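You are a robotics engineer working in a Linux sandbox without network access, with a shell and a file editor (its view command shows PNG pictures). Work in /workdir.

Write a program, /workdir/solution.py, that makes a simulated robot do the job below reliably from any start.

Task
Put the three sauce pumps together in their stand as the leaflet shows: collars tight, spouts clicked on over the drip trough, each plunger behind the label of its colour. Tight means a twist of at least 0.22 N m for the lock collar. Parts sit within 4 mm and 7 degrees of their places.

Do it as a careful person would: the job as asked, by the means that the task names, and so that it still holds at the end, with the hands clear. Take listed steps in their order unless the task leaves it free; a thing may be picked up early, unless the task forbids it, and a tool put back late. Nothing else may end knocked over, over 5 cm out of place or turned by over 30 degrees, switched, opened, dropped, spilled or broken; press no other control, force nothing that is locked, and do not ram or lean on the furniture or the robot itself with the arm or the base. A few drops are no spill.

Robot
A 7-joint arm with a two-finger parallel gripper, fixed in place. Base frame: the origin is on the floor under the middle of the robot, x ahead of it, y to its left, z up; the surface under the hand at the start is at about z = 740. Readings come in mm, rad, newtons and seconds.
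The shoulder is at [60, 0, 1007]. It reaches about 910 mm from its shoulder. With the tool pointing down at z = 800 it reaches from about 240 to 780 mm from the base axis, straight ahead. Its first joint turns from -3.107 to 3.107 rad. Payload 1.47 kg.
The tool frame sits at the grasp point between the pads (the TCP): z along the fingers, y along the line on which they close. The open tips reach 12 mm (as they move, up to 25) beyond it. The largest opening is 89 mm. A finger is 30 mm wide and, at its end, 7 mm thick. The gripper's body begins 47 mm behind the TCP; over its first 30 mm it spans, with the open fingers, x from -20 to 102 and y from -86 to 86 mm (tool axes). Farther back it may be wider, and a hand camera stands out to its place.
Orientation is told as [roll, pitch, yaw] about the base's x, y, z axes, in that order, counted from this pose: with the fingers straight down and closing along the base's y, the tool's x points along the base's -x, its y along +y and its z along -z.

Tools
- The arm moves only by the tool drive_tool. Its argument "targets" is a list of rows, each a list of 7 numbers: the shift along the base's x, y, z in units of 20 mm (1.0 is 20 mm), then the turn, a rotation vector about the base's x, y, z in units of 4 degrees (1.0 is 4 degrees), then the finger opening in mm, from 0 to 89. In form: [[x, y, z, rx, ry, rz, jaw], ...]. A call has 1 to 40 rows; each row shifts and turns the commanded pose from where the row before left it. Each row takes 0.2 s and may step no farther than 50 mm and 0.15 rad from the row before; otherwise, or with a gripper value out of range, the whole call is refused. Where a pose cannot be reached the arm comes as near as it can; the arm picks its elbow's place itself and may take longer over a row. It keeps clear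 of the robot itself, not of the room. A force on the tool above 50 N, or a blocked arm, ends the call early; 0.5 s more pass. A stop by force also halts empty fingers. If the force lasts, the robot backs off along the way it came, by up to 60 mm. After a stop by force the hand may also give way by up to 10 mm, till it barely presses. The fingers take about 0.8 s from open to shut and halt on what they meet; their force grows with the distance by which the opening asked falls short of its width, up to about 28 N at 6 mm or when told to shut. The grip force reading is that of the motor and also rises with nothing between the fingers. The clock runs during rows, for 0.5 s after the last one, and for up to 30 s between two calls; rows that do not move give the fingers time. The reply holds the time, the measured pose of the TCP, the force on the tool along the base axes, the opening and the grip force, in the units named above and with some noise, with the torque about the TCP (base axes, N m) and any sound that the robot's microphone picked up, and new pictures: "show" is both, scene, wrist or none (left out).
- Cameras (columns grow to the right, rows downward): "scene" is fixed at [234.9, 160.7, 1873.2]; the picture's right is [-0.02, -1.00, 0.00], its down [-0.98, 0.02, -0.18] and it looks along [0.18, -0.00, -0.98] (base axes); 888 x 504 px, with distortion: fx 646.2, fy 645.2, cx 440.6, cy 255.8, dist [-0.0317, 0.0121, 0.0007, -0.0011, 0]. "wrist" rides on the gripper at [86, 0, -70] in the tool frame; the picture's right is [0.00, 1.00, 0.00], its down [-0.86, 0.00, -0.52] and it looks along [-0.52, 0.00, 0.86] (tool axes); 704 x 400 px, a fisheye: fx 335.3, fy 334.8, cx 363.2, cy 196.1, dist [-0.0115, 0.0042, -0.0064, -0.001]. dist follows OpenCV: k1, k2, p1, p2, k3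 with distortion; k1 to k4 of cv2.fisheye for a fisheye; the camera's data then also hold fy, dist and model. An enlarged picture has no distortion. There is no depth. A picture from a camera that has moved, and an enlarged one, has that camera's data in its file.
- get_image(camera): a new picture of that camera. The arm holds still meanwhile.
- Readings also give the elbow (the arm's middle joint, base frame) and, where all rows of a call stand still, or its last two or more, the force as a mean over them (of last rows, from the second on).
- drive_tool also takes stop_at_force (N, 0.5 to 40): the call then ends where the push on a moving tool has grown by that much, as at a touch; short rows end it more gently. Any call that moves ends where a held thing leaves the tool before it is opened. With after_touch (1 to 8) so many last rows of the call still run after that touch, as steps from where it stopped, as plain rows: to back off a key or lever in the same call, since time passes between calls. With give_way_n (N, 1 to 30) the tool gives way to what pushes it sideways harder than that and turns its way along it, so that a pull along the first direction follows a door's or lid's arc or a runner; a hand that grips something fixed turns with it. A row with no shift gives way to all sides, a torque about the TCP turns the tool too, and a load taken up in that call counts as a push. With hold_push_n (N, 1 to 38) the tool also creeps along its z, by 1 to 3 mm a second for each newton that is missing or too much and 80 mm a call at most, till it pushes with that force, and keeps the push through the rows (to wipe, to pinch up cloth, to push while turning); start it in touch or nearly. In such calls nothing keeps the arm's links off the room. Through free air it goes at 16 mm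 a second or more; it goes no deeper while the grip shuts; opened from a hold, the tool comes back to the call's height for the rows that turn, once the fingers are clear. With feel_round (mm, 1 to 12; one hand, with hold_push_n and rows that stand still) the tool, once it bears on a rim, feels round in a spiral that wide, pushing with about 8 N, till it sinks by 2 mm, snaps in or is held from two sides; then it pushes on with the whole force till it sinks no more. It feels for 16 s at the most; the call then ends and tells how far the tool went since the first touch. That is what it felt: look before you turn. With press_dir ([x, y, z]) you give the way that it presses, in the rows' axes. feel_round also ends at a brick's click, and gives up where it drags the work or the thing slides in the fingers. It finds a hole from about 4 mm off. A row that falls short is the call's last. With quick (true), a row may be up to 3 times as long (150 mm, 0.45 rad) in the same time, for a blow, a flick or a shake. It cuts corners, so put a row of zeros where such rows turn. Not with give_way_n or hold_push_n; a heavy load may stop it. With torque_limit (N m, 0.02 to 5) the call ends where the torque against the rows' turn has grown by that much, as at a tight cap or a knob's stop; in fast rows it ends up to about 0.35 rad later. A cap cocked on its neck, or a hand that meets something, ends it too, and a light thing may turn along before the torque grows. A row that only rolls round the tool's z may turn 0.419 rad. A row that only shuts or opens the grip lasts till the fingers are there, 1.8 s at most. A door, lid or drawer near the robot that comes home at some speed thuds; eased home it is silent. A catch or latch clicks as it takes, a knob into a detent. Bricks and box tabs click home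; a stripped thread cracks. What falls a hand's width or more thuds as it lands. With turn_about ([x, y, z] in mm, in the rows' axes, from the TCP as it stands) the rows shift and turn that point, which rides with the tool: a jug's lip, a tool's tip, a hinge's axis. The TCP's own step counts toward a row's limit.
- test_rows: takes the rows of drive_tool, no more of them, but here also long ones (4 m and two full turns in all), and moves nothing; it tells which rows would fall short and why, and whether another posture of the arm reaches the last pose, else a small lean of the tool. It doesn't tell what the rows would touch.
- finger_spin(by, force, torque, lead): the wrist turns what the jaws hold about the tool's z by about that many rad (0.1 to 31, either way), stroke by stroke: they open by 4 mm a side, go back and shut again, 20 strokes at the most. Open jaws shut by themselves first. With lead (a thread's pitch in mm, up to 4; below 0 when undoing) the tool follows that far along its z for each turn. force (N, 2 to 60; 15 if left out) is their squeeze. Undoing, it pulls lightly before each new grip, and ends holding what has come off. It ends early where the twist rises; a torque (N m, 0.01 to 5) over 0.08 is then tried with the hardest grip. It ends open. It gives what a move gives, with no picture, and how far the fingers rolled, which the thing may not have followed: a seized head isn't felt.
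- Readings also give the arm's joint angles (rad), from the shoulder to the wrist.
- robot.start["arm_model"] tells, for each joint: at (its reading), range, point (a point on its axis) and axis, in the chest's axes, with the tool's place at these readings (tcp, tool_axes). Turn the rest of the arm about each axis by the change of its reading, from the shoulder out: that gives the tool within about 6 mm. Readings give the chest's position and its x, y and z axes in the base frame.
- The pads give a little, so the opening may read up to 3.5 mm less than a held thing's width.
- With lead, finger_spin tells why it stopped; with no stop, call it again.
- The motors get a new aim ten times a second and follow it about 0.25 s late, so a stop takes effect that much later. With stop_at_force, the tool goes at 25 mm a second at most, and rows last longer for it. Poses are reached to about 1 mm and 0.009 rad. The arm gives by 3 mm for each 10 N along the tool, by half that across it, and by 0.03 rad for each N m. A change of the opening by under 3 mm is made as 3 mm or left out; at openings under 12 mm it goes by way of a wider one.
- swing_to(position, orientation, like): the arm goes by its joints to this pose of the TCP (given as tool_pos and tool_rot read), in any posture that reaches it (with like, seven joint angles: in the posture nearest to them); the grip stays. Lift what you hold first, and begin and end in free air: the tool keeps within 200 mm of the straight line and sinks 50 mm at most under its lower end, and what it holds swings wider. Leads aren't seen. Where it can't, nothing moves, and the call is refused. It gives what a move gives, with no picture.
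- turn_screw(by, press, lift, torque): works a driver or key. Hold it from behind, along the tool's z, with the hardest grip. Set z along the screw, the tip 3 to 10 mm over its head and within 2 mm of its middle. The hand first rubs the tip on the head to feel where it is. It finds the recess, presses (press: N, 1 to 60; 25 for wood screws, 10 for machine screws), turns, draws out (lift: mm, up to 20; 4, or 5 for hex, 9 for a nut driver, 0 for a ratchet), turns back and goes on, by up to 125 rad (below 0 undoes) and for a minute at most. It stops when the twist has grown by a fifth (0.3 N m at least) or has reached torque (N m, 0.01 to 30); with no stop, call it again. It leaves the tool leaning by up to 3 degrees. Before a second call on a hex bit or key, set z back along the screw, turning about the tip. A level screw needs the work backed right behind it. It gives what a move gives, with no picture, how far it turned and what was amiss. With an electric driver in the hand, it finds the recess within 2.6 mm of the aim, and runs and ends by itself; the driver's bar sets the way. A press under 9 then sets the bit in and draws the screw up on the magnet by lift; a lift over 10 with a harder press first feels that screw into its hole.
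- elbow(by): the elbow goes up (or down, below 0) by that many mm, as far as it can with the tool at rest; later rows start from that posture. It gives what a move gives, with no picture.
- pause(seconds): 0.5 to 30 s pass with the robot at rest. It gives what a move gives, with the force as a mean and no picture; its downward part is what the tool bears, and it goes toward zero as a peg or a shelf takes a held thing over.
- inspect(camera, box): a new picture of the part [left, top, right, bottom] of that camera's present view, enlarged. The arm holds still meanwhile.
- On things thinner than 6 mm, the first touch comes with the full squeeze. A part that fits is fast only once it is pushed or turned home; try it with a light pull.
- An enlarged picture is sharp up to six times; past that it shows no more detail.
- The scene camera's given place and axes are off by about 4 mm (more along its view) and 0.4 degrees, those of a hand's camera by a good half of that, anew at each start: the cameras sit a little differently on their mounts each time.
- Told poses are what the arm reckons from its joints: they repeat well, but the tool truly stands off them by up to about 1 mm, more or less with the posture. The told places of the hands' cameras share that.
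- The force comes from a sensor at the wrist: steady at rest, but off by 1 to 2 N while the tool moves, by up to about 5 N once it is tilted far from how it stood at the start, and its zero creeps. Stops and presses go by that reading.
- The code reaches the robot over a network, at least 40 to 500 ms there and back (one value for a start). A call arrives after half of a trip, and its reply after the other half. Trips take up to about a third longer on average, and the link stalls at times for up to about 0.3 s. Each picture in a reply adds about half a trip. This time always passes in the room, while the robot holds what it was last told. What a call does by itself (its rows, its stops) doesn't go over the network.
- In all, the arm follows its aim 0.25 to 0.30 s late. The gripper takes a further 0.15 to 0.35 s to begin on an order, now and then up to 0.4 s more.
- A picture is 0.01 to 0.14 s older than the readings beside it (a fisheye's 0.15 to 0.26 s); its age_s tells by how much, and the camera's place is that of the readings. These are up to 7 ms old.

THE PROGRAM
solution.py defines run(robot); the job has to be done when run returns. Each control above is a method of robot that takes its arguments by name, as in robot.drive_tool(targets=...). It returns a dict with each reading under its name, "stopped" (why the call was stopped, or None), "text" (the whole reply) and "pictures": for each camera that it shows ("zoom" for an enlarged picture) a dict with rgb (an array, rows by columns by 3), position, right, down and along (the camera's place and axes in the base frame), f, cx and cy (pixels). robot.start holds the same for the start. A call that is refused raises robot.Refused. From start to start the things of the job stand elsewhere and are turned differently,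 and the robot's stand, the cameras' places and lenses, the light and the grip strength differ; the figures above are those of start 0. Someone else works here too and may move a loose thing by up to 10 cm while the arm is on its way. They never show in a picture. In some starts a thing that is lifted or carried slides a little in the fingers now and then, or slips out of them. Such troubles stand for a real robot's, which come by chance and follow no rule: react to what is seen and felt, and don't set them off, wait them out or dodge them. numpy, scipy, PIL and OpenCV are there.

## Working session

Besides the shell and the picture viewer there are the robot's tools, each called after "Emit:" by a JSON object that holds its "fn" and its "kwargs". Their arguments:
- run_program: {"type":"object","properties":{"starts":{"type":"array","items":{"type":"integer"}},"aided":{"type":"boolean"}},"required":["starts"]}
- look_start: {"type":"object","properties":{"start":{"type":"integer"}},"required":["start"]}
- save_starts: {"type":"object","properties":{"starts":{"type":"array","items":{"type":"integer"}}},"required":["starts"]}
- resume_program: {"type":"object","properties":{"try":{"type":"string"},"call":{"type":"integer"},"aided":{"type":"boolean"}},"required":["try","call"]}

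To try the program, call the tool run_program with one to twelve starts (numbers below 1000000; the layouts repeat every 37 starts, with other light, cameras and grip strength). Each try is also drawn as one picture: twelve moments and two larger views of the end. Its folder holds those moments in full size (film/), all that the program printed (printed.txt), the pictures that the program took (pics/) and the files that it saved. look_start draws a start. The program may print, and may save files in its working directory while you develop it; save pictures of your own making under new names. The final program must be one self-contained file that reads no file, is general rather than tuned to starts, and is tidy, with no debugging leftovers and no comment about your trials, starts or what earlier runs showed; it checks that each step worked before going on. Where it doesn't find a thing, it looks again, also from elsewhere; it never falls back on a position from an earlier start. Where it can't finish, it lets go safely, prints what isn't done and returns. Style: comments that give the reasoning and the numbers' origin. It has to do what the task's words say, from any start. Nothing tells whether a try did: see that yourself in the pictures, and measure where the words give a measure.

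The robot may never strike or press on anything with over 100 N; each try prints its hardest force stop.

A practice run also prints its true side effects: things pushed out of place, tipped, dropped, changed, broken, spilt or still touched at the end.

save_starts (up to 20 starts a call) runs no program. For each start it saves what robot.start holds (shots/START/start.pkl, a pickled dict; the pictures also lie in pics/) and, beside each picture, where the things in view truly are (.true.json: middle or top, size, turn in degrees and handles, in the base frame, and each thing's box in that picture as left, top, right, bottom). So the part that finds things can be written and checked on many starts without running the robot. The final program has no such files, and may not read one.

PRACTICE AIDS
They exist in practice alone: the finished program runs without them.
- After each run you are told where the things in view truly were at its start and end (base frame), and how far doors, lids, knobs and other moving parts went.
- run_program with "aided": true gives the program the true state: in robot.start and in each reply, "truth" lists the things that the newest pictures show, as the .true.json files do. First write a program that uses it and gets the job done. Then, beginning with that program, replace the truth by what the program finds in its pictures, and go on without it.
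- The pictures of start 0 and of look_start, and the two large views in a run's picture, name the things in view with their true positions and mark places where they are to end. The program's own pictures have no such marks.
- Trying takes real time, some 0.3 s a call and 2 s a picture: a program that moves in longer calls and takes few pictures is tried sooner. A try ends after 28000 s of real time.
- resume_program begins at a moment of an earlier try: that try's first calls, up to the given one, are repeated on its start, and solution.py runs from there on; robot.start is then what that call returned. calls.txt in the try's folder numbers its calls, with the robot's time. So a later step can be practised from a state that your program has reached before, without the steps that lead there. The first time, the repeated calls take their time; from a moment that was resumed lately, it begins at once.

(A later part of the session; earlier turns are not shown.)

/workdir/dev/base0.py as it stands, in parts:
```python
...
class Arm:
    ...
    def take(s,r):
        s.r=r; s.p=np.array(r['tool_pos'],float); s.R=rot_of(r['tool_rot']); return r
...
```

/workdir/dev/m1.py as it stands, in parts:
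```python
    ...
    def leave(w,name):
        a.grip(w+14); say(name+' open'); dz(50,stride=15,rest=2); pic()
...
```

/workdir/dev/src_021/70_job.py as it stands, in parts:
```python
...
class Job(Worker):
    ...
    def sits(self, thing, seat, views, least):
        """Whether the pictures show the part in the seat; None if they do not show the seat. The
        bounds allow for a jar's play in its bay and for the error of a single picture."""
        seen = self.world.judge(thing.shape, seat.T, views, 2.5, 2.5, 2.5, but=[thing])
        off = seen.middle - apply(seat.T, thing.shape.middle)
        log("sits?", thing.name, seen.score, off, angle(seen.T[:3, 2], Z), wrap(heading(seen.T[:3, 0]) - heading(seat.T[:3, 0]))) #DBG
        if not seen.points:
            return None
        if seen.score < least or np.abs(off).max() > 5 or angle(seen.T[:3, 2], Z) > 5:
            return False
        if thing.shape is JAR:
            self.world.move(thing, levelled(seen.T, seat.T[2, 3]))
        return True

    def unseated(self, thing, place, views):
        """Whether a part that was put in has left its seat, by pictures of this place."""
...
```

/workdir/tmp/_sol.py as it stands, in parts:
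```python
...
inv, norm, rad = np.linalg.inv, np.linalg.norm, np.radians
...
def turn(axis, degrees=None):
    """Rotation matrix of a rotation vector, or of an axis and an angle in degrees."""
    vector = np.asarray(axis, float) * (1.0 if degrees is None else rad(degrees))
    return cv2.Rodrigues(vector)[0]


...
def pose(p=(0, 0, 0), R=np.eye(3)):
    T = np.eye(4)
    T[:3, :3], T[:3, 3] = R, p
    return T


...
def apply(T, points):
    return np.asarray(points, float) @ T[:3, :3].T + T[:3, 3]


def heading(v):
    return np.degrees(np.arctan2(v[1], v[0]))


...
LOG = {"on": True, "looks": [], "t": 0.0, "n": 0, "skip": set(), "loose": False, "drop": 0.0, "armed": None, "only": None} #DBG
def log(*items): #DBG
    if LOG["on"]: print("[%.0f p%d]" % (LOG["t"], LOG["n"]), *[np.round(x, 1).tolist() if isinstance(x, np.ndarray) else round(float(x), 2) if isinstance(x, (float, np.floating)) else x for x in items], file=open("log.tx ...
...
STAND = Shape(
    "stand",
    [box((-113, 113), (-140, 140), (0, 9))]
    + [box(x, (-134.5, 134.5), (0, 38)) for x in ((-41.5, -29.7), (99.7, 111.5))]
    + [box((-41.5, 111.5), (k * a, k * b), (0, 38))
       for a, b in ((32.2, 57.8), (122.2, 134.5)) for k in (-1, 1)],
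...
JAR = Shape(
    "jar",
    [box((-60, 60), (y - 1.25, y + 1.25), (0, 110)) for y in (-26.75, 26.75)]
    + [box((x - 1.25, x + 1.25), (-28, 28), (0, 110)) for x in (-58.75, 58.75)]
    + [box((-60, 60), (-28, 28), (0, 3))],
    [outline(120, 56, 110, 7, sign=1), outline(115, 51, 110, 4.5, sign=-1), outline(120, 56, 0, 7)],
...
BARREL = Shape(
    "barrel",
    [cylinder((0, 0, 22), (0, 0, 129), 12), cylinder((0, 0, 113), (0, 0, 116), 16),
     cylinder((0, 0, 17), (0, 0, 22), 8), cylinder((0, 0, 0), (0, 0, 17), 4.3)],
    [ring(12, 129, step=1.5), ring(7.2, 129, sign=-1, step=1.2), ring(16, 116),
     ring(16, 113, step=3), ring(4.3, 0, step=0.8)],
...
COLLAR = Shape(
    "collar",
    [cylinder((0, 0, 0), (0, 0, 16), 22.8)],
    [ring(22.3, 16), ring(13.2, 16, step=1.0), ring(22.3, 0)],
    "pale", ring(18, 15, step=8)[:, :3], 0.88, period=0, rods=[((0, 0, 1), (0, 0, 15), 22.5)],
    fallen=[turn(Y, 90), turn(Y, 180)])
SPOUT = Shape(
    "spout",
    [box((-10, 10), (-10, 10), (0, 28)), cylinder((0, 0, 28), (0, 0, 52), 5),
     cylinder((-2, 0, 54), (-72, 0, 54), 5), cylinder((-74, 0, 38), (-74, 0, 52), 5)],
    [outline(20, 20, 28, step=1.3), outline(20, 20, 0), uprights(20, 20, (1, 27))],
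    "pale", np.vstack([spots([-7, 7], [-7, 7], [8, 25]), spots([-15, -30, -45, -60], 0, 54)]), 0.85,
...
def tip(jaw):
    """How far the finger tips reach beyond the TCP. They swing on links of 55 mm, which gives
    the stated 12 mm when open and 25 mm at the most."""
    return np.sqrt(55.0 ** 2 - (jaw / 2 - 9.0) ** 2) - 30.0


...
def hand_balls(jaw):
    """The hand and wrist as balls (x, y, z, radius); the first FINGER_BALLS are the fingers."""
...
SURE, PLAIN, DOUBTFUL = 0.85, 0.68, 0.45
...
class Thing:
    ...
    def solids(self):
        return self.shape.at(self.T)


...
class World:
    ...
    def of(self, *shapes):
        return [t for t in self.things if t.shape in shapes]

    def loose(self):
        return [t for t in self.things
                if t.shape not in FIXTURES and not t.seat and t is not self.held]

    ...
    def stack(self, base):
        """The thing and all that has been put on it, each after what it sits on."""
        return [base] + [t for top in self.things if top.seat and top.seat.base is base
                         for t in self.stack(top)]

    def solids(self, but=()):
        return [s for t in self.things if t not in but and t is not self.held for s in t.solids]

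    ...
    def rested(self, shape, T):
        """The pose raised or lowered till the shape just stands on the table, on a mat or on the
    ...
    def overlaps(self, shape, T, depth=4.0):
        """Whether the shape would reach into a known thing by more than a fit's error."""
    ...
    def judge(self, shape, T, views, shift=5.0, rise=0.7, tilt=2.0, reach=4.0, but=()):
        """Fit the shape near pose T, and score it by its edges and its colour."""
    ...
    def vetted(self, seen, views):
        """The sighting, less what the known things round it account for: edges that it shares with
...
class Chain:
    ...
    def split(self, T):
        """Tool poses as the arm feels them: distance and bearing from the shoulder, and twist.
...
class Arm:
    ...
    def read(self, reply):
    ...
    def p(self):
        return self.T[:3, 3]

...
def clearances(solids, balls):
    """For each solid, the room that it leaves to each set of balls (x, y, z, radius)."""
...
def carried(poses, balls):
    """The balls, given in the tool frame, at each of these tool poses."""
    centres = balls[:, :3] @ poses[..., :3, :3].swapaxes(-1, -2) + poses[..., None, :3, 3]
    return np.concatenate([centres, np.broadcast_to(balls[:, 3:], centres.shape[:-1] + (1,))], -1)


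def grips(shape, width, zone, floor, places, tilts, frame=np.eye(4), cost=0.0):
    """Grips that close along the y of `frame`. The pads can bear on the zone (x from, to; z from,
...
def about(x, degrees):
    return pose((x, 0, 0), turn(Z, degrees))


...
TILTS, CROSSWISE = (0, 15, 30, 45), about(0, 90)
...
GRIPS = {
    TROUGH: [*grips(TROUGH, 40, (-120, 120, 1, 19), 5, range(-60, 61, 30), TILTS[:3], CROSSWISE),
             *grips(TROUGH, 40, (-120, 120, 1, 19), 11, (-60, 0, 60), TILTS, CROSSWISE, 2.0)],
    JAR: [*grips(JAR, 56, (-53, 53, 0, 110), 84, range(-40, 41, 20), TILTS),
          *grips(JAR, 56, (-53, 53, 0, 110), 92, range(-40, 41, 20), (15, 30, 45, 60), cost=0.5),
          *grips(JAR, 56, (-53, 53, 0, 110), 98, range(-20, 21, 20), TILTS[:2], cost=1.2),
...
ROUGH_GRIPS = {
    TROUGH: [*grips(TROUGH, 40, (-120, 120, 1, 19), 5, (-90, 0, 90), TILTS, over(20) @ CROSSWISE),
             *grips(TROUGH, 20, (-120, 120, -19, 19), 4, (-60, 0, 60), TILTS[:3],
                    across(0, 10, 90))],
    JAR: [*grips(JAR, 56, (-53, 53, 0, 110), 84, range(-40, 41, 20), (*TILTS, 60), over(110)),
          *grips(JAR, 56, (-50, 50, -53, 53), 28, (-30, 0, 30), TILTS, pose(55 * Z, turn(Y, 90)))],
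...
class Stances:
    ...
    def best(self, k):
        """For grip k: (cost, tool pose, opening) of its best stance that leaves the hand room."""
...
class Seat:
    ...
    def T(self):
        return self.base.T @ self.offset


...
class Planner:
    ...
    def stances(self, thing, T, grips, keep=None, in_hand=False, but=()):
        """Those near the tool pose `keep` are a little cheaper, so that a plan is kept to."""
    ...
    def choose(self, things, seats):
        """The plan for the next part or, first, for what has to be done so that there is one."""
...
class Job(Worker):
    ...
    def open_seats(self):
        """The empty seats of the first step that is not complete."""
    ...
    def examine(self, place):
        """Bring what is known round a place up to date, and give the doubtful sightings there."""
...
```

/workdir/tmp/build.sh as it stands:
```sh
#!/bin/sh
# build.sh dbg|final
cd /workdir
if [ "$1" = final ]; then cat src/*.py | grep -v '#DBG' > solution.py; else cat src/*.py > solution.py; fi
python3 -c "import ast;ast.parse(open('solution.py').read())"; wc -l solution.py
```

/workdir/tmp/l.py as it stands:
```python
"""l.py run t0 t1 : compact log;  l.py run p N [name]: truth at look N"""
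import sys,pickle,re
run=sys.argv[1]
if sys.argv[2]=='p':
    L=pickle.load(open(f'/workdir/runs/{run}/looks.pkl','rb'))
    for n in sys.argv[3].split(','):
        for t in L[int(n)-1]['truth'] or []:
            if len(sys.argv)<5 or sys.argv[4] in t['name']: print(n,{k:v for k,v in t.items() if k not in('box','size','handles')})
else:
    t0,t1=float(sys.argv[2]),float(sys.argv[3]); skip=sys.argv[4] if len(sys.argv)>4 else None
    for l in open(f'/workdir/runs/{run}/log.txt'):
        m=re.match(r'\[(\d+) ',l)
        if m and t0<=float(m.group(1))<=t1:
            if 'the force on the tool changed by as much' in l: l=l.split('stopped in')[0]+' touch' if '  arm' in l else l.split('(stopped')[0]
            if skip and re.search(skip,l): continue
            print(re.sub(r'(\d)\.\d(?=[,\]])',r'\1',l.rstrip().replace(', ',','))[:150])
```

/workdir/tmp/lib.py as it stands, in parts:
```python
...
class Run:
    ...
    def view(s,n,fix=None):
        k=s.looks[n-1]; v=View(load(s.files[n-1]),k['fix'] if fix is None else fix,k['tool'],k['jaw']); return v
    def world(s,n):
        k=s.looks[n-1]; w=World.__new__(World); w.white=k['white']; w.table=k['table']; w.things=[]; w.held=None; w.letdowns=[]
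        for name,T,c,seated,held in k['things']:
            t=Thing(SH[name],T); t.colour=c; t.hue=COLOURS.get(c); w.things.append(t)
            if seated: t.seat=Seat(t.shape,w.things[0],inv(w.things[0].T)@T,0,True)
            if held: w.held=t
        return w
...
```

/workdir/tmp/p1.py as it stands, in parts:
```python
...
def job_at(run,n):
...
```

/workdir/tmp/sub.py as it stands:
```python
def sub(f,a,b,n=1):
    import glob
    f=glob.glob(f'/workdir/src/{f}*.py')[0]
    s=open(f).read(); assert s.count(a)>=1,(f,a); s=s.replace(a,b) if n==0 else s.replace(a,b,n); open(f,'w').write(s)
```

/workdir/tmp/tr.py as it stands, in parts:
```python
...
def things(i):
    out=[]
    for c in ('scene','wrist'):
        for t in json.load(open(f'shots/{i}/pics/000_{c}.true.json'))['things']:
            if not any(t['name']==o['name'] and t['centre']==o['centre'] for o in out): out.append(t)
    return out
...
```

```bash
cd /workdir/tmp; cat > r1.py <<'E'
from p1 import *
R=Run('021_start267'); j=job_at('021_start267',14); W=j.world
views=[R.view(n) for n in (14,15,16)]
for seat in j.open_seats():
    s=W.judge(seat.shape,seat.T,views,2.5,2.5,2.5)
    print(seat.T[:3,3].round(),round(s.score,2),s.points,round(W.vetted(s,views).score,2) if s.points else None)
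j=job_at('021_start271',26); W=j.world; P=j.planner
jar=[t for t in W.loose() if t.shape is JAR][0]; print(jar.T.round(2))
G=GRIPS[JAR]+ROUGH_GRIPS[JAR]
takes=P.stances(jar,jar.T,G)
for k,g in enumerate(G):
    if g.width<10:
        print(k,g.G[:3,3].round(),g.G[:3,2].round(2),g.G[:3,0].round(2),takes.tools[k,:,2,2].round(2),takes.tools[k,:,2,0].round(2),takes.costs[k].round(1),takes.best(k)[0])
E
python3 r1.py; cat ../src/50_arm.py | sed -n 1,80p
```

```text
[364. 464. 748.] 0.4 790 -0.21
[430. 402. 748.] 0.79 152 0.24
[495. 340. 748.] 0.0 0 None
[[ -1.     0.    -0.03 524.97]
 [ -0.03  -0.02   1.   284.63]
 [  0.     1.     0.02 774.76]
 [  0.     0.     0.     1.  ]]
83 [ 59. -10. 116.] [ 0.    0.26 -0.97] [-0.   -0.97 -0.26] [ 0.24 -0.27] [-0.97  0.96] [inf inf] inf
84 [ 59. -10. 116.] [ 0.    0.26 -0.97] [0.   0.97 0.26] [ 0.24 -0.27] [ 0.97 -0.96] [inf inf] inf
85 [ 59.  -4. 112.] [ 0.  0. -1.] [-0. -1.  0.] [-0.02 -0.02] [-1.  1.] [inf inf] inf
86 [ 59.  -4. 112.] [ 0.  0. -1.] [0. 1. 0.] [-0.02 -0.02] [ 1. -1.] [inf inf] inf
87 [ 59.   2. 116.] [-0.   -0.26 -0.97] [-0.   -0.97  0.26] [-0.27  0.24] [-0.96  0.97] [inf inf] inf
88 [ 59.   2. 116.] [-0.   -0.26 -0.97] [ 0.    0.97 -0.26] [-0.27  0.24] [ 0.96 -0.97] [inf inf] inf
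89 [ 59.   8. 117.] [-0.   -0.5  -0.87] [-0.   -0.87  0.5 ] [-0.51  0.49] [-0.86  0.87] [inf inf] inf
90 [ 59.   8. 117.] [-0.   -0.5  -0.87] [ 0.    0.87 -0.5 ] [-0.51  0.49] [ 0.86 -0.87] [inf inf] inf
91 [ 59. -12. 117.] [ 0.    0.5  -0.87] [-0.   -0.87 -0.5 ] [ 0.49 -0.51] [-0.87  0.86] [inf inf] inf
92 [ 59. -12. 117.] [ 0.    0.5  -0.87] [0.   0.87 0.5 ] [ 0.49 -0.51] [ 0.87 -0.86] [inf inf] inf
93 [ 59.  -6. 116.] [ 0.    0.26 -0.97] [-0.   -0.97 -0.26] [ 0.24 -0.27] [-0.97  0.96] [inf inf] inf
94 [ 59.  -6. 116.] [ 0.    0.26 -0.97] [0.   0.97 0.26] [ 0.24 -0.27] [ 0.97 -0.96] [inf inf] inf
95 [ 59.   0. 112.] [ 0.  0. -1.] [-0. -1.  0.] [-0.02 -0.02] [-1.  1.] [inf inf] inf
96 [ 59.   0. 112.] [ 0.  0. -1.] [0. 1. 0.] [-0.02 -0.02] [ 1. -1.] [inf inf] inf
97 [ 59.   6. 116.] [-0.   -0.26 -0.97] [-0.   -0.97  0.26] [-0.27  0.24] [-0.96  0.97] [inf inf] inf
98 [ 59.   6. 116.] [-0.   -0.26 -0.97] [ 0.    0.97 -0.26] [-0.27  0.24] [ 0.96 -0.97] [inf inf] inf
99 [ 59.  12. 117.] [-0.   -0.5  -0.87] [-0.   -0.87  0.5 ] [-0.51  0.49] [-0.86  0.87] [inf inf] inf
100 [ 59.  12. 117.] [-0.   -0.5  -0.87] [ 0.    0.87 -0.5 ] [-0.51  0.49] [ 0.86 -0.87] [inf inf] inf
101 [ 59.  -8. 117.] [ 0.    0.5  -0.87] [-0.   -0.87 -0.5 ] [ 0.49 -0.51] [-0.87  0.86] [inf inf] inf
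102 [ 59.  -8. 117.] [ 0.    0.5  -0.87] [0.   0.87 0.5 ] [ 0.49 -0.51] [ 0.87 -0.86] [inf inf] inf
103 [ 59.  -2. 116.] [ 0.    0.26 -0.97] [-0.   -0.97 -0.26] [ 0.24 -0.27] [-0.97  0.96] [inf inf] inf
104 [ 59.  -2. 116.] [ 0.    0.26 -0.97] [0.   0.97 0.26] [ 0.24 -0.27] [ 0.97 -0.96] [inf inf] inf
105 [ 59.   4. 112.] [ 0.  0. -1.] [-0. -1.  0.] [-0.02 -0.02] [-1.  1.] [inf inf] inf
106 [ 59.   4. 112.] [ 0.  0. -1.] [0. 1. 0.] [-0.02 -0.02] [ 1. -1.] [inf inf] inf
107 [ 59.  10. 116.] [-0.   -0.26 -0.97] [-0.   -0.97  0.26] [-0.27  0.24] [-0.96  0.97] [inf inf] inf
108 [ 59.  10. 116.] [-0.   -0.26 -0.97] [ 0.    0.97 -0.26] [-0.27  0.24] [ 0.96 -0.97] [inf inf] inf

# ---------------------------------------------------------------------------------------------
# The arm: reach, and moves.
# ---------------------------------------------------------------------------------------------

class Trouble(Exception):
    """A step did not go as it should. The message says how, and `place` where to look again."""

    def __init__(self, message, place=None):
        super().__init__(message)
        self.place = place


def rodrigues(vectors):
    return Rotation.from_rotvec(vectors).as_matrix()


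class Chain:
    """The arm's joints as robot.start describes them, for many poses at a time."""

    def __init__(self, start):
        model = start["arm_model"]
        chest = pose(start["chest position"], np.array(start["chest axes"]).T)
        self.at, self.range = np.array(model["at"]), np.array(model["range"])
        self.points = apply(chest, model["point"])
        self.axes = unit(np.array(model["axis"]) @ chest[:3, :3].T)
        axes = Rotation.from_matrix(np.array(model["tool_axes"]).T).as_matrix()
        self.tool = chest @ pose(model["tcp"], axes)
        self.shoulder = self.points[1]

    def forward(self, q):
        """Tool poses, and each joint's point and axis."""
        T = np.tile(np.eye(4), (len(q), 1, 1))
        points, axes = np.zeros((2, len(q), 7, 3))
        for j, (point, axis) in enumerate(zip(self.points, self.axes)):
            points[:, j], axes[:, j] = T[:, :3, :3] @ point + T[:, :3, 3], T[:, :3, :3] @ axis
            step = np.tile(np.eye(4), (len(q), 1, 1))
            step[:, :3, :3] = rodrigues((q[:, j:j + 1] - self.at[j]) * axis)
            step[:, :3, 3] = point - step[:, :3, :3] @ point
            T = T @ step
        return T @ self.tool, points, axes

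    def split(self, T):
        """Tool poses as the arm feels them: distance and bearing from the shoulder, and twist.

        At twist 0 the camera points away from the robot and the last joint is in the middle of its
        range; it cannot pass the camera by the robot's side, at 180 degrees."""
        out, M = T[..., :2, 3] - self.shoulder[:2], T[..., :3, :3] @ DOWN
        bearing = heading(out.T)
        yaw = heading([M[..., 0, 0] + M[..., 1, 1], M[..., 1, 0] - M[..., 0, 1]])
        return norm(out, axis=-1), bearing, wrap(yaw + 180 - bearing)

    def join(self, radius, bearing, z, twist=0.0, tilt=(0, 0, 0)):
        """The pose with these; the tilt is a rotation vector in axes that turn with the bearing."""
        R = turn(Z, bearing)
        return pose(R @ (radius, 0, z) + self.shoulder * [1, 1, 0],
                    R @ turn(tilt) @ turn(Z, twist + 180) @ DOWN)

    def solve(self, poses, spare=0.1):
        """Joint angles with the elbow up, whether they will do with so much (rad) to spare for
        corrections, and the joints' points."""
        poses = np.array(poses)
        q = np.tile([0, 0.2, 0, 1.9, 0, 1.0, 0], (len(poses), 1))
        _, bearing, twist = self.split(poses)
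        q[:, 0], q[:, 6] = rad(bearing), -rad(twist)
        free = [0, 1, 3, 4, 5, 6]
        for _ in range(24):
            T, points, axes = self.forward(q)
            turned = Rotation.from_matrix(poses[:, :3, :3] @ T[:, :3, :3].transpose(0, 2, 1))
            error = np.hstack([poses[:, :3, 3] - T[:, :3, 3], 200 * turned.as_rotvec()])
            J = np.concatenate([np.cross(axes, T[:, None, :3, 3] - points), 200 * axes], 2)[:, free]
            step = np.linalg.solve(J @ J.transpose(0, 2, 1) + 30 * np.eye(6), J @ error[..., None])
            q[:, free] += step[..., 0] / np.maximum(1, np.abs(step).max(1) / 0.4)
        # The elbow is straight at about 0.4 rad and swings aside near its fold, and the wrist
        # whirls round where it is straight, at 0 rad.
        low, high = self.range.T + [[0.05], [-0.05]]
        low[3], high[3], low[5] = 0.55, min(high[3], 2.95), 0.1
        fine = (norm(error, axis=1) < 1.5) & ((q > low + spare) & (q < high - spare)).all(1)
        return q, fine, points
```

```bash
cd /workdir/tmp; cat > r2.py <<'E'
from p1 import *
import itertools
j=job_at('021_start271',26); W=j.world; P=j.planner
jar=[t for t in W.loose() if t.shape is JAR][0]
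for floor in (90,94,98,101):
  for tilt in (45,55,60,65,72):
    G=list(grips(JAR, 2.5, (-20, 20, 0, 110), floor, range(-24,25,2), (tilt,), about(58.75, 90)))
    G=[g for g in G if g.G[1,2]>0 and g.G[2,0]>0]
    o=[]
    for g in G:
        end=apply(g.G,tip(2.5)*Z)
        way=np.array([g.G@pose(-d*Z) for d in (0,12,24,36)])
        room=clearances(JAR.solids[:2],carried(way,hand_balls(9.5))).min()
        o.append((int(round(end[1])),round(room,1),round(g.cost,2)))
    print(floor,tilt,o)
E
python3 r2.py
```

```text
90 45 [(6, np.float64(1.0), np.float64(0.62)), (8, np.float64(2.1), np.float64(0.57)), (10, np.float64(3.6), np.float64(0.52)), (12, np.float64(4.1), np.float64(0.53)), (14, np.float64(2.2), np.float64(0.58)), (16, np.float64(0.2), np.float64(0.62))]
90 55 [(12, np.float64(0.2), np.float64(0.53)), (14, np.float64(1.7), np.float64(0.52)), (16, np.float64(2.5), np.float64(0.57)), (18, np.float64(1.4), np.float64(0.61)), (20, np.float64(0.3), np.float64(0.65))]
90 60 [(18, np.float64(0.9), np.float64(0.57)), (20, np.float64(1.4), np.float64(0.62)), (22, np.float64(0.7), np.float64(0.66))]
90 65 []
90 72 []
94 45 [(2, np.float64(0.7), np.float64(0.72)), (4, np.float64(2.4), np.float64(0.68)), (6, np.float64(3.5), np.float64(0.62)), (8, np.float64(4.9), np.float64(0.57)), (10, np.float64(6.4), np.float64(0.52)), (12, np.float64(5.5), np.float64(0.53)), (14, np.float64(3.9), np.float64(0.58)), (16, np.float64(2.6), np.float64(0.63)), (18, np.float64(1.7), np.float64(0.68)), (20, np.float64(1.4), np.float64(0.72))]
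94 55 [(6, np.float64(0.1), np.float64(0.66)), (8, np.float64(1.3), np.float64(0.61)), (10, np.float64(2.4), np.float64(0.56)), (12, np.float64(3.7), np.float64(0.51)), (14, np.float64(4.6), np.float64(0.54)), (16, np.float64(5.8), np.float64(0.59)), (18, np.float64(4.4), np.float64(0.64)), (20, np.float64(2.4), np.float64(0.69)), (22, np.float64(0.5), np.float64(0.73))]
94 60 [(10, np.float64(0.5), np.float64(0.59)), (12, np.float64(1.2), np.float64(0.54)), (14, np.float64(2.2), np.float64(0.51)), (16, np.float64(3.2), np.float64(0.56)), (18, np.float64(4.1), np.float64(0.61)), (20, np.float64(3.0), np.float64(0.66)), (22, np.float64(1.2), np.float64(0.7))]
94 65 [(16, np.float64(0.4), np.float64(0.52)), (18, np.float64(1.4), np.float64(0.57)), (20, np.float64(2.0), np.float64(0.62)), (22, np.float64(1.8), np.float64(0.67)), (24, np.float64(0.2), np.float64(0.71))]
94 72 []
98 45 [(-2, np.float64(0.8), np.float64(0.94)), (0, np.float64(2.1), np.float64(0.9)), (2, np.float64(3.7), np.float64(0.85)), (4, np.float64(4.9), np.float64(0.8)), (6, np.float64(6.3), np.float64(0.75)), (8, np.float64(7.9), np.float64(0.7)), (10, np.float64(9.1), np.float64(0.65)), (12, np.float64(8.2), np.float64(0.65)), (14, np.float64(7.0), np.float64(0.7)), (16, np.float64(6.1), np.float64(0.75)), (18, np.float64(4.3), np.float64(0.8)), (20, np.float64(2.6), np.float64(0.85)), (22, np.float64(1.1), np.float64(0.9)), (24, np.float64(0.2), np.float64(0.94))]
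98 55 [(0, np.float64(0.4), np.float64(0.9)), (2, np.float64(1.0), np.float64(0.86)), (4, np.float64(2.3), np.float64(0.81)), (6, np.float64(3.4), np.float64(0.76)), (8, np.float64(4.5), np.float64(0.71)), (10, np.float64(5.8), np.float64(0.66)), (12, np.float64(6.7), np.float64(0.63)), (14, np.float64(8.0), np.float64(0.68)), (16, np.float64(7.6), np.float64(0.73)), (18, np.float64(5.9), np.float64(0.78)), (20, np.float64(4.4), np.float64(0.83)), (22, np.float64(3.0), np.float64(0.88)), (24, np.float64(2.1), np.float64(0.93))]
98 60 [(4, np.float64(0.9), np.float64(0.81)), (6, np.float64(1.6), np.float64(0.77)), (8, np.float64(2.8), np.float64(0.72)), (10, np.float64(3.6), np.float64(0.67)), (12, np.float64(4.7), np.float64(0.62)), (14, np.float64(5.7), np.float64(0.66)), (16, np.float64(6.6), np.float64(0.71)), (18, np.float64(6.7), np.float64(0.76)), (20, np.float64(5.1), np.float64(0.81)), (22, np.float64(3.8), np.float64(0.86)), (24, np.float64(2.7), np.float64(0.9))]
98 65 [(8, np.float64(0.7), np.float64(0.71)), (10, np.float64(1.5), np.float64(0.66)), (12, np.float64(2.4), np.float64(0.61)), (14, np.float64(3.2), np.float64(0.62)), (16, np.float64(4.2), np.float64(0.67)), (18, np.float64(4.8), np.float64(0.72)), (20, np.float64(5.8), np.float64(0.77)), (22, np.float64(4.5), np.float64(0.82)), (24, np.float64(2.5), np.float64(0.86))]
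98 72 [(18, np.float64(0.9), np.float64(0.6)), (20, np.float64(1.1), np.float64(0.65)), (22, np.float64(1.1), np.float64(0.7)), (24, np.float64(1.5), np.float64(0.75))]
101 45 [(-6, np.float64(0.5), np.float64(1.25)), (-4, np.float64(1.5), np.float64(1.21)), (-2, np.float64(2.8), np.float64(1.17)), (0, np.float64(4.4), np.float64(1.12)), (2, np.float64(5.6), np.float64(1.07)), (4, np.float64(7.1), np.float64(1.02)), (6, np.float64(8.5), np.float64(0.97)), (8, np.float64(9.8), np.float64(0.92)), (10, np.float64(11.3), np.float64(0.87)), (12, np.float64(10.6), np.float64(0.87)), (14, np.float64(9.2), np.float64(0.92)), (16, np.float64(7.6), np.float64(0.97)), (18, np.float64(6.1), np.float64(1.02)), (20, np.float64(4.7), np.float64(1.07)), (22, np.float64(3.7), np.float64(1.12)), (24, np.float64(3.1), np.float64(1.17))]
101 55 [(-4, np.float64(0.1), np.float64(1.15)), (-2, np.float64(1.3), np.float64(1.11)), (0, np.float64(2.3), np.float64(1.06)), (2, np.float64(3.7), np.float64(1.01)), (4, np.float64(4.6), np.float64(0.96)), (6, np.float64(5.9), np.float64(0.91)), (8, np.float64(7.0), np.float64(0.86)), (10, np.float64(8.1), np.float64(0.81)), (12, np.float64(9.3), np.float64(0.82)), (14, np.float64(10.3), np.float64(0.87)), (16, np.float64(9.3), np.float64(0.92)), (18, np.float64(7.9), np.float64(0.97)), (20, np.float64(6.6), np.float64(1.02)), (22, np.float64(5.0), np.float64(1.07)), (24, np.float64(3.1), np.float64(1.12))]
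101 60 [(-2, np.float64(0.2), np.float64(1.08)), (0, np.float64(1.4), np.float64(1.04)), (2, np.float64(2.3), np.float64(0.99)), (4, np.float64(3.3), np.float64(0.94)), (6, np.float64(4.3), np.float64(0.89)), (8, np.float64(5.2), np.float64(0.84)), (10, np.float64(6.3), np.float64(0.79)), (12, np.float64(7.2), np.float64(0.79)), (14, np.float64(8.3), np.float64(0.84)), (16, np.float64(9.2), np.float64(0.89)), (18, np.float64(8.7), np.float64(0.94)), (20, np.float64(6.9), np.float64(0.99)), (22, np.float64(5.0), np.float64(1.04)), (24, np.float64(3.0), np.float64(1.09))]
101 65 [(0, np.float64(0.2), np.float64(1.03)), (2, np.float64(0.8), np.float64(0.99)), (4, np.float64(1.9), np.float64(0.94)), (6, np.float64(2.5), np.float64(0.89)), (8, np.float64(3.4), np.float64(0.84)), (10, np.float64(4.2), np.float64(0.79)), (12, np.float64(5.1), np.float64(0.77)), (14, np.float64(5.9), np.float64(0.82)), (16, np.float64(6.8), np.float64(0.87)), (18, np.float64(7.6), np.float64(0.92)), (20, np.float64(6.8), np.float64(0.97)), (22, np.float64(4.8), np.float64(1.02)), (24, np.float64(2.9), np.float64(1.07))]
101 72 [(8, np.float64(0.4), np.float64(0.85)), (10, np.float64(1.2), np.float64(0.8)), (12, np.float64(1.6), np.float64(0.75)), (14, np.float64(2.4), np.float64(0.75)), (16, np.float64(2.9), np.float64(0.8)), (18, np.float64(3.5), np.float64(0.85)), (20, np.float64(4.1), np.float64(0.9)), (22, np.float64(4.1), np.float64(0.95)), (24, np.float64(2.7), np.float64(1.0))]
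```

```bash
cd /workdir/tmp; cat > e.py <<'E'
from sub import sub
sub('55_','''          *grips(JAR, 56, (-50, 50, -53, 53), 28, (-30, 0, 30), TILTS, pose(55 * Z, turn(Y, 90)))],
''','''          *grips(JAR, 56, (-50, 50, -53, 53), 28, (-30, 0, 30), TILTS, pose(55 * Z, turn(Y, 90))),
          # On its side it is too wide for the jaws, but a finger can slant in at its mouth.
          *(g for x, tilt in ((10, 45), (17, 60))
            for g in grips(JAR, 2.5, (-20, 20, 0, 110), 96, (-x, x), (tilt,), about(58.75, 90)))],
''')
E
python3 e.py; cd ..; tmp/build.sh dbg; cd tmp; cat > r3.py <<'E'
from p1 import *
LOG['on']=2
j=job_at('021_start271',26); W=j.world; P=j.planner
jar=[t for t in W.loose() if t.shape is JAR][0]
seats=j.open_seats(); T0=jar.T.copy()
t=time.process_time(); p=P.choose([jar],seats); print(time.process_time()-t, p.take.round(2), p.leave.round(2))
rng=np.random.default_rng(0); n=0
while n<16:
    pos=np.array([rng.uniform(330,600),rng.uniform(300,560),0]); T=W.rested(JAR,pose(pos,turn(Z,rng.uniform(0,360)))@JAR.rests[1])
    W.held=jar; bad=W.overlaps(JAR,T,0.5); W.held=None
    if bad: continue
    n+=1; jar.T=T; jar.hemmed=False; t=time.process_time(); print(pos.round(),'mouth',round(heading(T[:3,2])),end=' ')
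    try: P.choose([jar],seats)
    except Trouble as e: print('TROUBLE',e)
    print('      cpu',round(time.process_time()-t))
E
python3 r3.py
```

```text
2480 solution.py
[0 p0] plan jar [523.1, 339.6, 775.6] REST [489.5, 370.9, 748.7] 0.14 cost 8.23 w 2.5 16.5 lean 29 60 twist 47 -85
1.5645967719999998 [[ -0.03   1.     0.01 462.16]
 [  0.87   0.03  -0.49 403.7 ]
 [ -0.49  -0.    -0.87 781.01]
 [  0.     0.     0.     1.  ]] [[  0.36  -0.69   0.62 527.34]
 [ -0.34  -0.72  -0.6  416.37]
 [  0.87   0.    -0.5  869.8 ]
 [  0.     0.     0.     1.  ]]
[502. 370.   0.] mouth -75 [0 p0] plan jar [502.0, 370.1, 776.0] final [481.8, 201.8, 748.2] 0.0 cost 12.49 w 2.5 16.5 lean 60 30 twist 72 61
      cpu 0
[494. 490.   0.] mouth 106 TROUBLE there is no way to take hold of the jar
      cpu 0
[582. 512.   0.] mouth -89 [0 p0] plan jar [582.5, 512.1, 776.0] final [481.8, 201.8, 748.2] 0.0 cost 11.98 w 2.5 16.5 lean 60 30 twist 47 54
      cpu 0
[496. 400.   0.] mouth -91 [0 p0] plan jar [496.2, 399.8, 776.0] REST [489.5, 370.9, 748.7] 0.14 cost 7.68 w 2.5 16.5 lean 45 45 twist 55 -83
      cpu 2
[595. 478.   0.] mouth 144 [0 p0] plan jar [594.8, 478.2, 776.0] final [481.8, 201.8, 748.2] 0.0 cost 11.87 w 2.5 16.5 lean 60 30 twist -82 62
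      cpu 0
[516. 401.   0.] mouth -41 [0 p0] plan jar [515.9, 401.1, 776.0] REST [489.5, 370.9, 748.7] 0.14 cost 7.89 w 2.5 16.5 lean 45 45 twist 105 95
      cpu 2
[525. 437.   0.] mouth 22 TROUBLE there is no way to take hold of the jar
      cpu 0
[490. 388.   0.] mouth 51 TROUBLE there is no way to take hold of the jar
      cpu 0
[586. 420.   0.] mouth -177 [0 p0] plan jar [586.2, 419.6, 776.0] final [481.8, 201.8, 748.2] 0.0 cost 11.97 w 2.5 16.5 lean 60 30 twist -43 54
      cpu 0
[580. 552.   0.] mouth -85 [0 p0] plan jar [580.4, 551.7, 776.0] final [481.8, 201.8, 748.2] 0.0 cost 11.9 w 2.5 16.5 lean 60 30 twist 49 54
      cpu 0
[563. 555.   0.] mouth -105 [0 p0] plan jar [563.2, 555.1, 776.0] final [481.8, 201.8, 748.2] 0.0 cost 11.93 w 2.5 16.5 lean 60 30 twist 33 62
      cpu 0
[552. 425.   0.] mouth -6 TROUBLE there is no way to take hold of the jar
      cpu 0
[547. 540.   0.] mouth 6 TROUBLE there is no way to take hold of the jar
      cpu 0
[535. 433.   0.] mouth -116 [0 p0] plan jar [534.6, 433.3, 776.0] final [481.8, 201.8, 748.2] 0.0 cost 12.45 w 2.5 16.5 lean 60 30 twist 19 54
      cpu 0
[482. 367.   0.] mouth -3 TROUBLE there is no way to take hold of the jar
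      cpu 0
[549. 446.   0.] mouth 14 TROUBLE there is no way to take hold of the jar
      cpu 0
```

```bash
cd /workdir/tmp; cat > e.py <<'E'
from sub import sub
sub('55_','''          *(g for x, tilt in ((10, 45), (17, 60))
            for g in grips(JAR, 2.5, (-20, 20, 0, 110), 96, (-x, x), (tilt,), about(58.75, 90)))],
''','''          *(g for z, x, tilt in ((96, 10, 45), (96, 17, 60), (101, 21, 72))
            for g in grips(JAR, 2.5, (-20, 20, 0, 110), z, (-x, x), (tilt,), about(58.75, 90)))],
''')
E
python3 e.py; cd ..; tmp/build.sh dbg; cd tmp; python3 r3.py | grep -v cpu | cut -c1-170
cat > r4.py <<'E'
from p1 import *
import glob,re
# vetted scores of things truly in their seats, and of empty seats, in the pictures of examine()
out={}
for run in sorted(glob.glob('/workdir/runs/02[01]_start*'))+sorted(glob.glob('/workdir/runs/019_start*')):
    name=run.split('/')[-1]
    ex=[(int(m[1]),np.array(eval(m[2]))) for m in re.finditer(r'\[\d+ p(\d+)\] examined (\[[^\]]*\])',open(run+'/log.txt').read())]
    R=Run(name); c=0
    for n,place in ex:
        try: j=job_at(name,n)
        except Exception as e: continue
        W=j.world; stand=W.of(STAND)[0]
        if norm((place-stand.middle)[:2])>170: continue
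        c+=1
        if c>2: break
        views=[R.view(k) for k in (n-2,n-1,n)]
        tops=[t for t in W.things if t.seat and W.stack(t)==[t] and t.shape is not SPOUT and not (t.shape is BARREL and any(x.shape is COLLAR for x in W.stack(t.seat.base))) and t.shape is not COLLAR]
        for t in tops:
            if norm((t.middle-place)[:2])>130: continue
            W.things.remove(t); s=W.judge(t.shape,t.seat.T,views,2.5,2.5,2.5)
            if s.points: out.setdefault((t.shape.name,'in'),[]).append((round(float(s.score),2),round(float(W.vetted(s,views).score),2)))
            W.things.append(t)
        for seat in j.open_seats():
            if seat.shape is SPOUT: continue
            s=W.judge(seat.shape,seat.T,views,2.5,2.5,2.5)
            if s.points: out.setdefault((seat.shape.name,'empty'),[]).append((round(float(s.score),2),round(float(W.vetted(s,views).score),2)))
for k,v in sorted(out.items()): print(k,len(v),sorted(v,key=lambda x:x[1],reverse=k[1]=='empty')[:8])
E
timeout 300 python3 r4.py
```

```text
2480 solution.py
[0 p0] plan jar [523.1, 339.6, 775.6] REST [489.5, 370.9, 748.7] 0.14 cost 8.23 w 2.5 16.5 lean 29 60 twist 47 -85
1.5052860190000001 [[ -0.03   1.     0.01 462.16]
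 [  0.87   0.03  -0.49 403.7 ]
 [ -0.49  -0.    -0.87 781.01]
 [  0.     0.     0.     1.  ]] [[  0.36  -0.69   0.62 527.34]
 [ -0.34  -0.72  -0.6  416.37]
 [  0.87   0.    -0.5  869.8 ]
 [  0.     0.     0.     1.  ]]
[502. 370.   0.] mouth -75 [0 p0] plan jar [502.0, 370.1, 776.0] final [481.8, 201.8, 748.2] 0.0 cost 12.49 w 2.5 16.5 lean 60 30 twist 72 61
[494. 490.   0.] mouth 106 TROUBLE there is no way to take hold of the jar
[582. 512.   0.] mouth -89 [0 p0] plan jar [582.5, 512.1, 776.0] final [481.8, 201.8, 748.2] 0.0 cost 11.98 w 2.5 16.5 lean 60 30 twist 47 54
[496. 400.   0.] mouth -91 [0 p0] plan jar [496.2, 399.8, 776.0] REST [489.5, 370.9, 748.7] 0.14 cost 7.68 w 2.5 16.5 lean 45 45 twist 55 -83
[595. 478.   0.] mouth 144 [0 p0] plan jar [594.8, 478.2, 776.0] final [481.8, 201.8, 748.2] 0.0 cost 11.87 w 2.5 16.5 lean 60 30 twist -82 62
[516. 401.   0.] mouth -41 [0 p0] plan jar [515.9, 401.1, 776.0] REST [489.5, 370.9, 748.7] 0.14 cost 7.89 w 2.5 16.5 lean 45 45 twist 105 95
[525. 437.   0.] mouth 22 TROUBLE there is no way to take hold of the jar
[490. 388.   0.] mouth 51 TROUBLE there is no way to take hold of the jar
[586. 420.   0.] mouth -177 [0 p0] plan jar [586.2, 419.6, 776.0] final [481.8, 201.8, 748.2] 0.0 cost 11.97 w 2.5 16.5 lean 60 30 twist -43 54
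[580. 552.   0.] mouth -85 [0 p0] plan jar [580.4, 551.7, 776.0] final [481.8, 201.8, 748.2] 0.0 cost 11.9 w 2.5 16.5 lean 60 30 twist 49 54
[563. 555.   0.] mouth -105 [0 p0] plan jar [563.2, 555.1, 776.0] final [481.8, 201.8, 748.2] 0.0 cost 11.93 w 2.5 16.5 lean 60 30 twist 33 62
[552. 425.   0.] mouth -6 TROUBLE there is no way to take hold of the jar
[547. 540.   0.] mouth 6 TROUBLE there is no way to take hold of the jar
[535. 433.   0.] mouth -116 [0 p0] plan jar [534.6, 433.3, 776.0] final [481.8, 201.8, 748.2] 0.0 cost 12.45 w 2.5 16.5 lean 60 30 twist 19 54
[482. 367.   0.] mouth -3 [0 p0] plan jar [481.8, 367.3, 776.0] REST [489.5, 370.9, 748.7] 0.14 cost 12.7 w 2.5 16.5 lean 18 72 twist 145 96
[549. 446.   0.] mouth 14 TROUBLE there is no way to take hold of the jar
('drip trough', 'empty') 5 [(0.99, 0.99), (0.89, 0.34), (0.94, 0.22), (0.12, 0.12), (0.09, 0.09)]
('drip trough', 'in') 41 [(0.83, 0.83), (0.95, 0.86), (0.92, 0.92), (0.96, 0.96), (0.97, 0.97), (0.97, 0.97), (0.97, 0.97), (0.98, 0.98)]
('jar', 'empty') 27 [(0.41, 0.25), (0.25, 0.01), (0.31, -0.02), (0.36, -0.04), (0.36, -0.07), (0.25, -0.14), (0.2, -0.15), (0.22, -0.2)]
('jar', 'in') 9 [(0.41, -0.33), (0.41, 0.19), (1.12, 0.94), (1.22, 1.05), (1.17, 1.08), (1.22, 1.09), (1.22, 1.09), (1.2, 1.09)]
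('lid', 'empty') 4 [(1.04, 0.95), (0.05, -0.1), (0.05, -0.15), (0.12, -0.26)]
('lid', 'in') 2 [(0.93, 0.87), (1.04, 0.96)]
('plunger', 'empty') 5 [(0.01, -0.01), (0.01, -0.02), (0.01, -0.02), (0.01, -0.02), (0.01, -0.02)]
('plunger', 'in') 82 [(1.1, 0.61), (1.14, 0.7), (0.96, 0.74), (0.99, 0.76), (0.96, 0.77), (0.95, 0.77), (0.98, 0.77), (1.12, 0.78)]
```

```bash
cd /workdir/tmp; cat > e.py <<'E'
from sub import sub
sub('70_','''            return False
        if thing.shape is JAR:
''','''            return False
        # The edges of an empty seat can pass for those of a part that nobody has put there.
        if not thing.seat and self.world.vetted(seen, views).score < DOUBTFUL:
            return False
        if thing.shape is JAR:
''')
E
python3 e.py; cd ..; tmp/build.sh dbg; grep -n "self.sits(" src/70_job.py; cd tmp
sed -e "s#sorted(glob.glob('/workdir/runs/02\[01\]_start\*'))+sorted(glob.glob('/workdir/runs/019_start\*'))#sorted(glob.glob('/workdir/runs/01[2-8]_start*'))+sorted(glob.glob('/workdir/runs/02*_start*'))#" -e "s# and t.shape is not COLLAR\]# and t.shape in (BARREL,COLLAR,LID)]#" -e "s#if c>2: break#if c>12: break#" -e "s#if seat.shape is SPOUT: continue#if seat.shape not in (BARREL,COLLAR,LID): continue#" r4.py > r5.py; timeout 400 python3 r5.py
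```

```text
2483 solution.py
96:            if world.missing() or self.sits(thing, seat, views, DOUBTFUL) is not False:
99:        return self.sits(thing, seat, views, DOUBTFUL) is False
122:                if self.sits(thing, seat, views, PLAIN):
360:        elif not self.sits(thing, seat, views, DOUBTFUL) and not thing.fast:
Traceback (most recent call last):
  File "/workdir/tmp/r5.py", line 7, in <module>
    ex=[(int(m[1]),np.array(eval(m[2]))) for m in re.finditer(r'\[\d+ p(\d+)\] examined (\[[^\]]*\])',open(run+'/log.txt').read())]
                                                                                                      ~~~~^^^^^^^^^^^^^^^^
FileNotFoundError: [Errno 2] No such file or directory: '/workdir/runs/012_start1/log.txt'
```

```bash
cd /workdir/tmp; sed -i "s#    name=run.split('/')\[-1\]#    name=run.split('/')[-1]\n    if not __import__('os').path.exists(run+'/log.txt'): continue#" r5.py; timeout 400 python3 r5.py
```

```text
('barrel', 'empty') 7 [(0.94, 0.93), (0.33, 0.31), (0.27, 0.24), (0.24, 0.22), (0.32, 0.19), (0.36, 0.15), (0.33, 0.11)]
('barrel', 'in') 19 [(0.91, 0.85), (0.9, 0.87), (0.95, 0.89), (0.96, 0.9), (0.91, 0.9), (0.94, 0.92), (0.96, 0.93), (0.95, 0.94)]
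('collar', 'empty') 6 [(0.44, 0.2), (0.28, 0.15), (0.29, 0.08), (0.43, 0.04), (0.32, -0.02), (0.36, -0.14)]
('collar', 'in') 209 [(0.29, 0.16), (0.26, 0.2), (0.3, 0.26), (0.33, 0.28), (0.35, 0.28), (0.34, 0.28), (0.61, 0.3), (0.38, 0.32)]
('lid', 'empty') 25 [(1.04, 0.95), (0.47, 0.16), (0.1, 0.04), (0.18, -0.01), (0.06, -0.04), (0.02, -0.05), (0.11, -0.08), (0.06, -0.09)]
('lid', 'in') 37 [(0.8, 0.64), (0.84, 0.72), (0.92, 0.78), (0.97, 0.83), (0.98, 0.85), (0.88, 0.86), (0.99, 0.87), (0.93, 0.87)]
```

Emit:
{"fn": "run_program", "kwargs": {"starts": [271,267]}}

```text
start 271: the program ran to its end; ended at 1180 s after 552 calls; force stops 0; side effects: none; picture: runs/022_start271/film.png
truly, at the start (base frame, mm): sauce stand middle [439.0, 115.0, 759.0], turned -95.0 degrees; sauce jar middle [562.0, 520.0, 803.0], turned -96.0 degrees; sauce jar middle [500.0, 435.0, 803.0], turned -89.0 degrees; sauce jar middle [502.0, 347.0, 803.0], turned -89.0 degrees; pump lid middle [350.0, 432.0, 761.0], turned -89.0 degrees; pump lid middle [332.0, 519.0, 761.0], turned -98.0 degrees; pump barrel middle [552.0, -83.0, 812.0], turned -90.0 degrees; red plunger middle [498.0, -83.0, 794.0], turned -90.0 degrees; pump barrel middle [552.0, -145.0, 812.0], turned -90.0 degrees; yellow plunger middle [498.0, -145.0, 794.0], turned -90.0 degrees; pump lid middle [352.0, 343.0, 761.0], turned -89.0 degrees; pump barrel middle [598.0, -210.0, 804.0], turned 83.0 degrees; brown plunger middle [498.0, -207.0, 794.0], turned -90.0 degrees; drip trough middle [430.0, -282.0, 758.0], turned 0.0 degrees; lock collar middle [317.0, -83.0, 756.0], turned -90.0 degrees; pump spout middle [409.0, -83.0, 776.0], turned -90.0 degrees
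truly, at the end (base frame, mm): sauce stand middle [439.0, 115.0, 759.0], turned -95.0 degrees; sauce jar middle [483.0, 201.0, 803.0], turned -95.0 degrees; sauce jar middle [473.0, 111.0, 803.0], turned -95.0 degrees; sauce jar middle [466.0, 21.0, 803.0], turned -95.0 degrees; pump lid middle [483.0, 201.0, 864.0], turned -94.0 degrees; pump lid middle [473.0, 111.0, 864.0], turned -95.0 degrees; pump barrel middle [501.0, 200.0, 830.0], turned -44.0 degrees; red plunger middle [500.0, 200.0, 891.0], turned -50.0 degrees; pump barrel middle [490.0, 109.0, 830.0], turned -65.0 degrees; yellow plunger middle [491.0, 109.0, 891.0], turned -63.0 degrees; pump lid middle [466.0, 22.0, 864.0], turned -95.0 degrees; pump barrel middle [484.0, 20.0, 830.0], turned 108.0 degrees; brown plunger middle [485.0, 20.0, 891.0], turned -67.0 degrees; drip trough middle [356.0, 127.0, 761.0], turned 85.0 degrees; lock collar middle [484.0, 20.0, 878.0], turned -105.0 degrees; pump spout middle [392.0, 28.0, 895.0], turned -95.0 degrees
Trying again: the lid slipped out of the fingers.
The three pumps are put together.

start 267: the program ran to its end; ended at 1084 s after 548 calls; force stops 0; side effects: none; picture: runs/022_start267/film.png
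truly, at the start (base frame, mm): sauce stand middle [403.0, 376.0, 759.0], turned -43.0 degrees; sauce jar middle [191.0, 701.0, 803.0], turned -45.0 degrees; sauce jar middle [280.0, 666.0, 803.0], turned 118.0 degrees; sauce jar middle [316.0, 577.0, 803.0], turned -45.0 degrees; pump lid middle [148.0, 532.0, 761.0], turned -45.0 degrees; pump lid middle [85.0, 594.0, 761.0], turned -45.0 degrees; pump barrel middle [809.0, 212.0, 804.0], turned -16.0 degrees; red plunger middle [588.0, 258.0, 794.0], turned -45.0 degrees; pump barrel middle [670.0, 253.0, 812.0], turned -45.0 degrees; yellow plunger middle [631.0, 214.0, 794.0], turned -45.0 degrees; pump lid middle [211.0, 470.0, 761.0], turned -45.0 degrees; pump barrel middle [713.0, 209.0, 812.0], turned -45.0 degrees; brown plunger middle [675.0, 171.0, 794.0], turned -45.0 degrees; drip trough middle [680.0, 69.0, 758.0], turned 45.0 degrees; lock collar middle [460.0, 130.0, 756.0], turned -45.0 degrees; pump spout middle [525.0, 195.0, 776.0], turned -45.0 degrees
truly, at the end (base frame, mm): sauce stand middle [403.0, 376.0, 759.0], turned -43.0 degrees; sauce jar middle [364.0, 463.0, 803.0], turned -43.0 degrees; sauce jar middle [430.0, 402.0, 803.0], turned 137.0 degrees; sauce jar middle [494.0, 341.0, 803.0], turned -43.0 degrees; pump lid middle [429.0, 402.0, 864.0], turned -43.0 degrees; pump lid middle [363.0, 463.0, 864.0], turned -43.0 degrees; pump barrel middle [507.0, 354.0, 830.0], turned -29.0 degrees; red plunger middle [375.0, 477.0, 891.0], turned -13.0 degrees; pump barrel middle [375.0, 477.0, 830.0], turned -13.0 degrees; yellow plunger middle [442.0, 416.0, 891.0], turned -13.0 degrees; pump lid middle [495.0, 341.0, 864.0], turned -43.0 degrees; pump barrel middle [442.0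, 415.0, 830.0], turned -13.0 degrees; brown plunger middle [508.0, 354.0, 891.0], turned -26.0 degrees; drip trough middle [345.0, 315.0, 758.0], turned 136.0 degrees; lock collar middle [441.0, 415.0, 878.0], turned -8.0 degrees; pump spout middle [444.0, 287.0, 895.0], turned -43.0 degrees
Trying again: the lid slipped out of the fingers.
Trying again: the barrel slipped out of the fingers.
The three pumps are put together.
```

```bash
cd /workdir; python3 tmp/l.py 022_start271 0 3000 | grep -E "trough|TROUBLE|found|examined|stand" | sed -n 22,90p | cut -c1-200; grep -h "sits? drip" runs/02[01]_start*/log.txt | awk '{print}' | sed 's/.*sits? drip trough//' | sort | uniq -c | sort -k2 -n | tail -5; ls runs/022_start271 runs/022_start271/film
```

```text
[43 p8] found barrel [597,-210,804] 0.16 0.92
[43 p8] found collar [315,-207,755] 0.28 1.04
[43 p8] found collar [315,-144,755] 0.2 1.03
[43 p8] found collar [315,-82,755] 0.28 1.02
[43 p8] found spout [408,-208,777] 0.23 0.86
[43 p8] found spout [408,-145,774] 5.78 0.85
[43 p8] found spout [408,-83,775] 4.63 0.82
[43 p8] plan drip trough [429,-281,757] final [354,122,748] 0.09 cost 5.65 w 40 54.0 lean 0 0 twist 37 62
[80 p9] refined drip trough 0.84 [428,-281,757] [-0,-0,0] 0.15
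[85 p10] refined drip trough 0.86 [428,-281,757] [-0,-0,-0] 0.12
[104 p11] load drip trough 0.64 0.64 [-1,-0,-1] [-0,0,0]
[104 p11] base stand 1.38 [0,1,0] -0.1
[119 p12] sits? drip trough 0.79 [-0,3,1] 0.88 0.43
[147 p15] base stand 1.19 [-0,-0,0] -0.01
[187 p19] base stand 1.31 [0,0,0] 0.06
[229 p23] base stand 1.26 [0,0,0] 0.08
[348 p34] TROUBLE the lid slipped out of the fingers
[363 p37] found lid [348,433,763] 0.34 1.13
[363 p37] examined [352,425,816] missing [] 51.92
[1179 p94] sits? drip trough 0.97 [-0,4,-0] 3.34 0.14
[1179 p94] examined [439,115,759] missing [] 84.69
      1  1.16 [0.8, 0.4, -0.9] 0.52 -0.36
      1  1.17 [0.6, 0.3, -0.7] 0.49 -0.34
      1  1.17 [0.8, -0.8, -1.9] 0.52 -0.5
      1  1.18 [0.1, -0.0, -0.4] 0.29 -0.64
      1  1.19 [-0.2, -0.1, -0.2] 0.47 0.14
runs/022_start271:
calls.txt
film
film.png
log.txt
looks.pkl
pics
printed.txt
solution.py

runs/022_start271/film:
00_0s.png
01_34s.png
02_104s.png
03_136s.png
04_193s.png
05_238s.png
06_342s.png
07_426s.png
08_587s.png
09_815s.png
10_1093s.png
11_1180s.png
```

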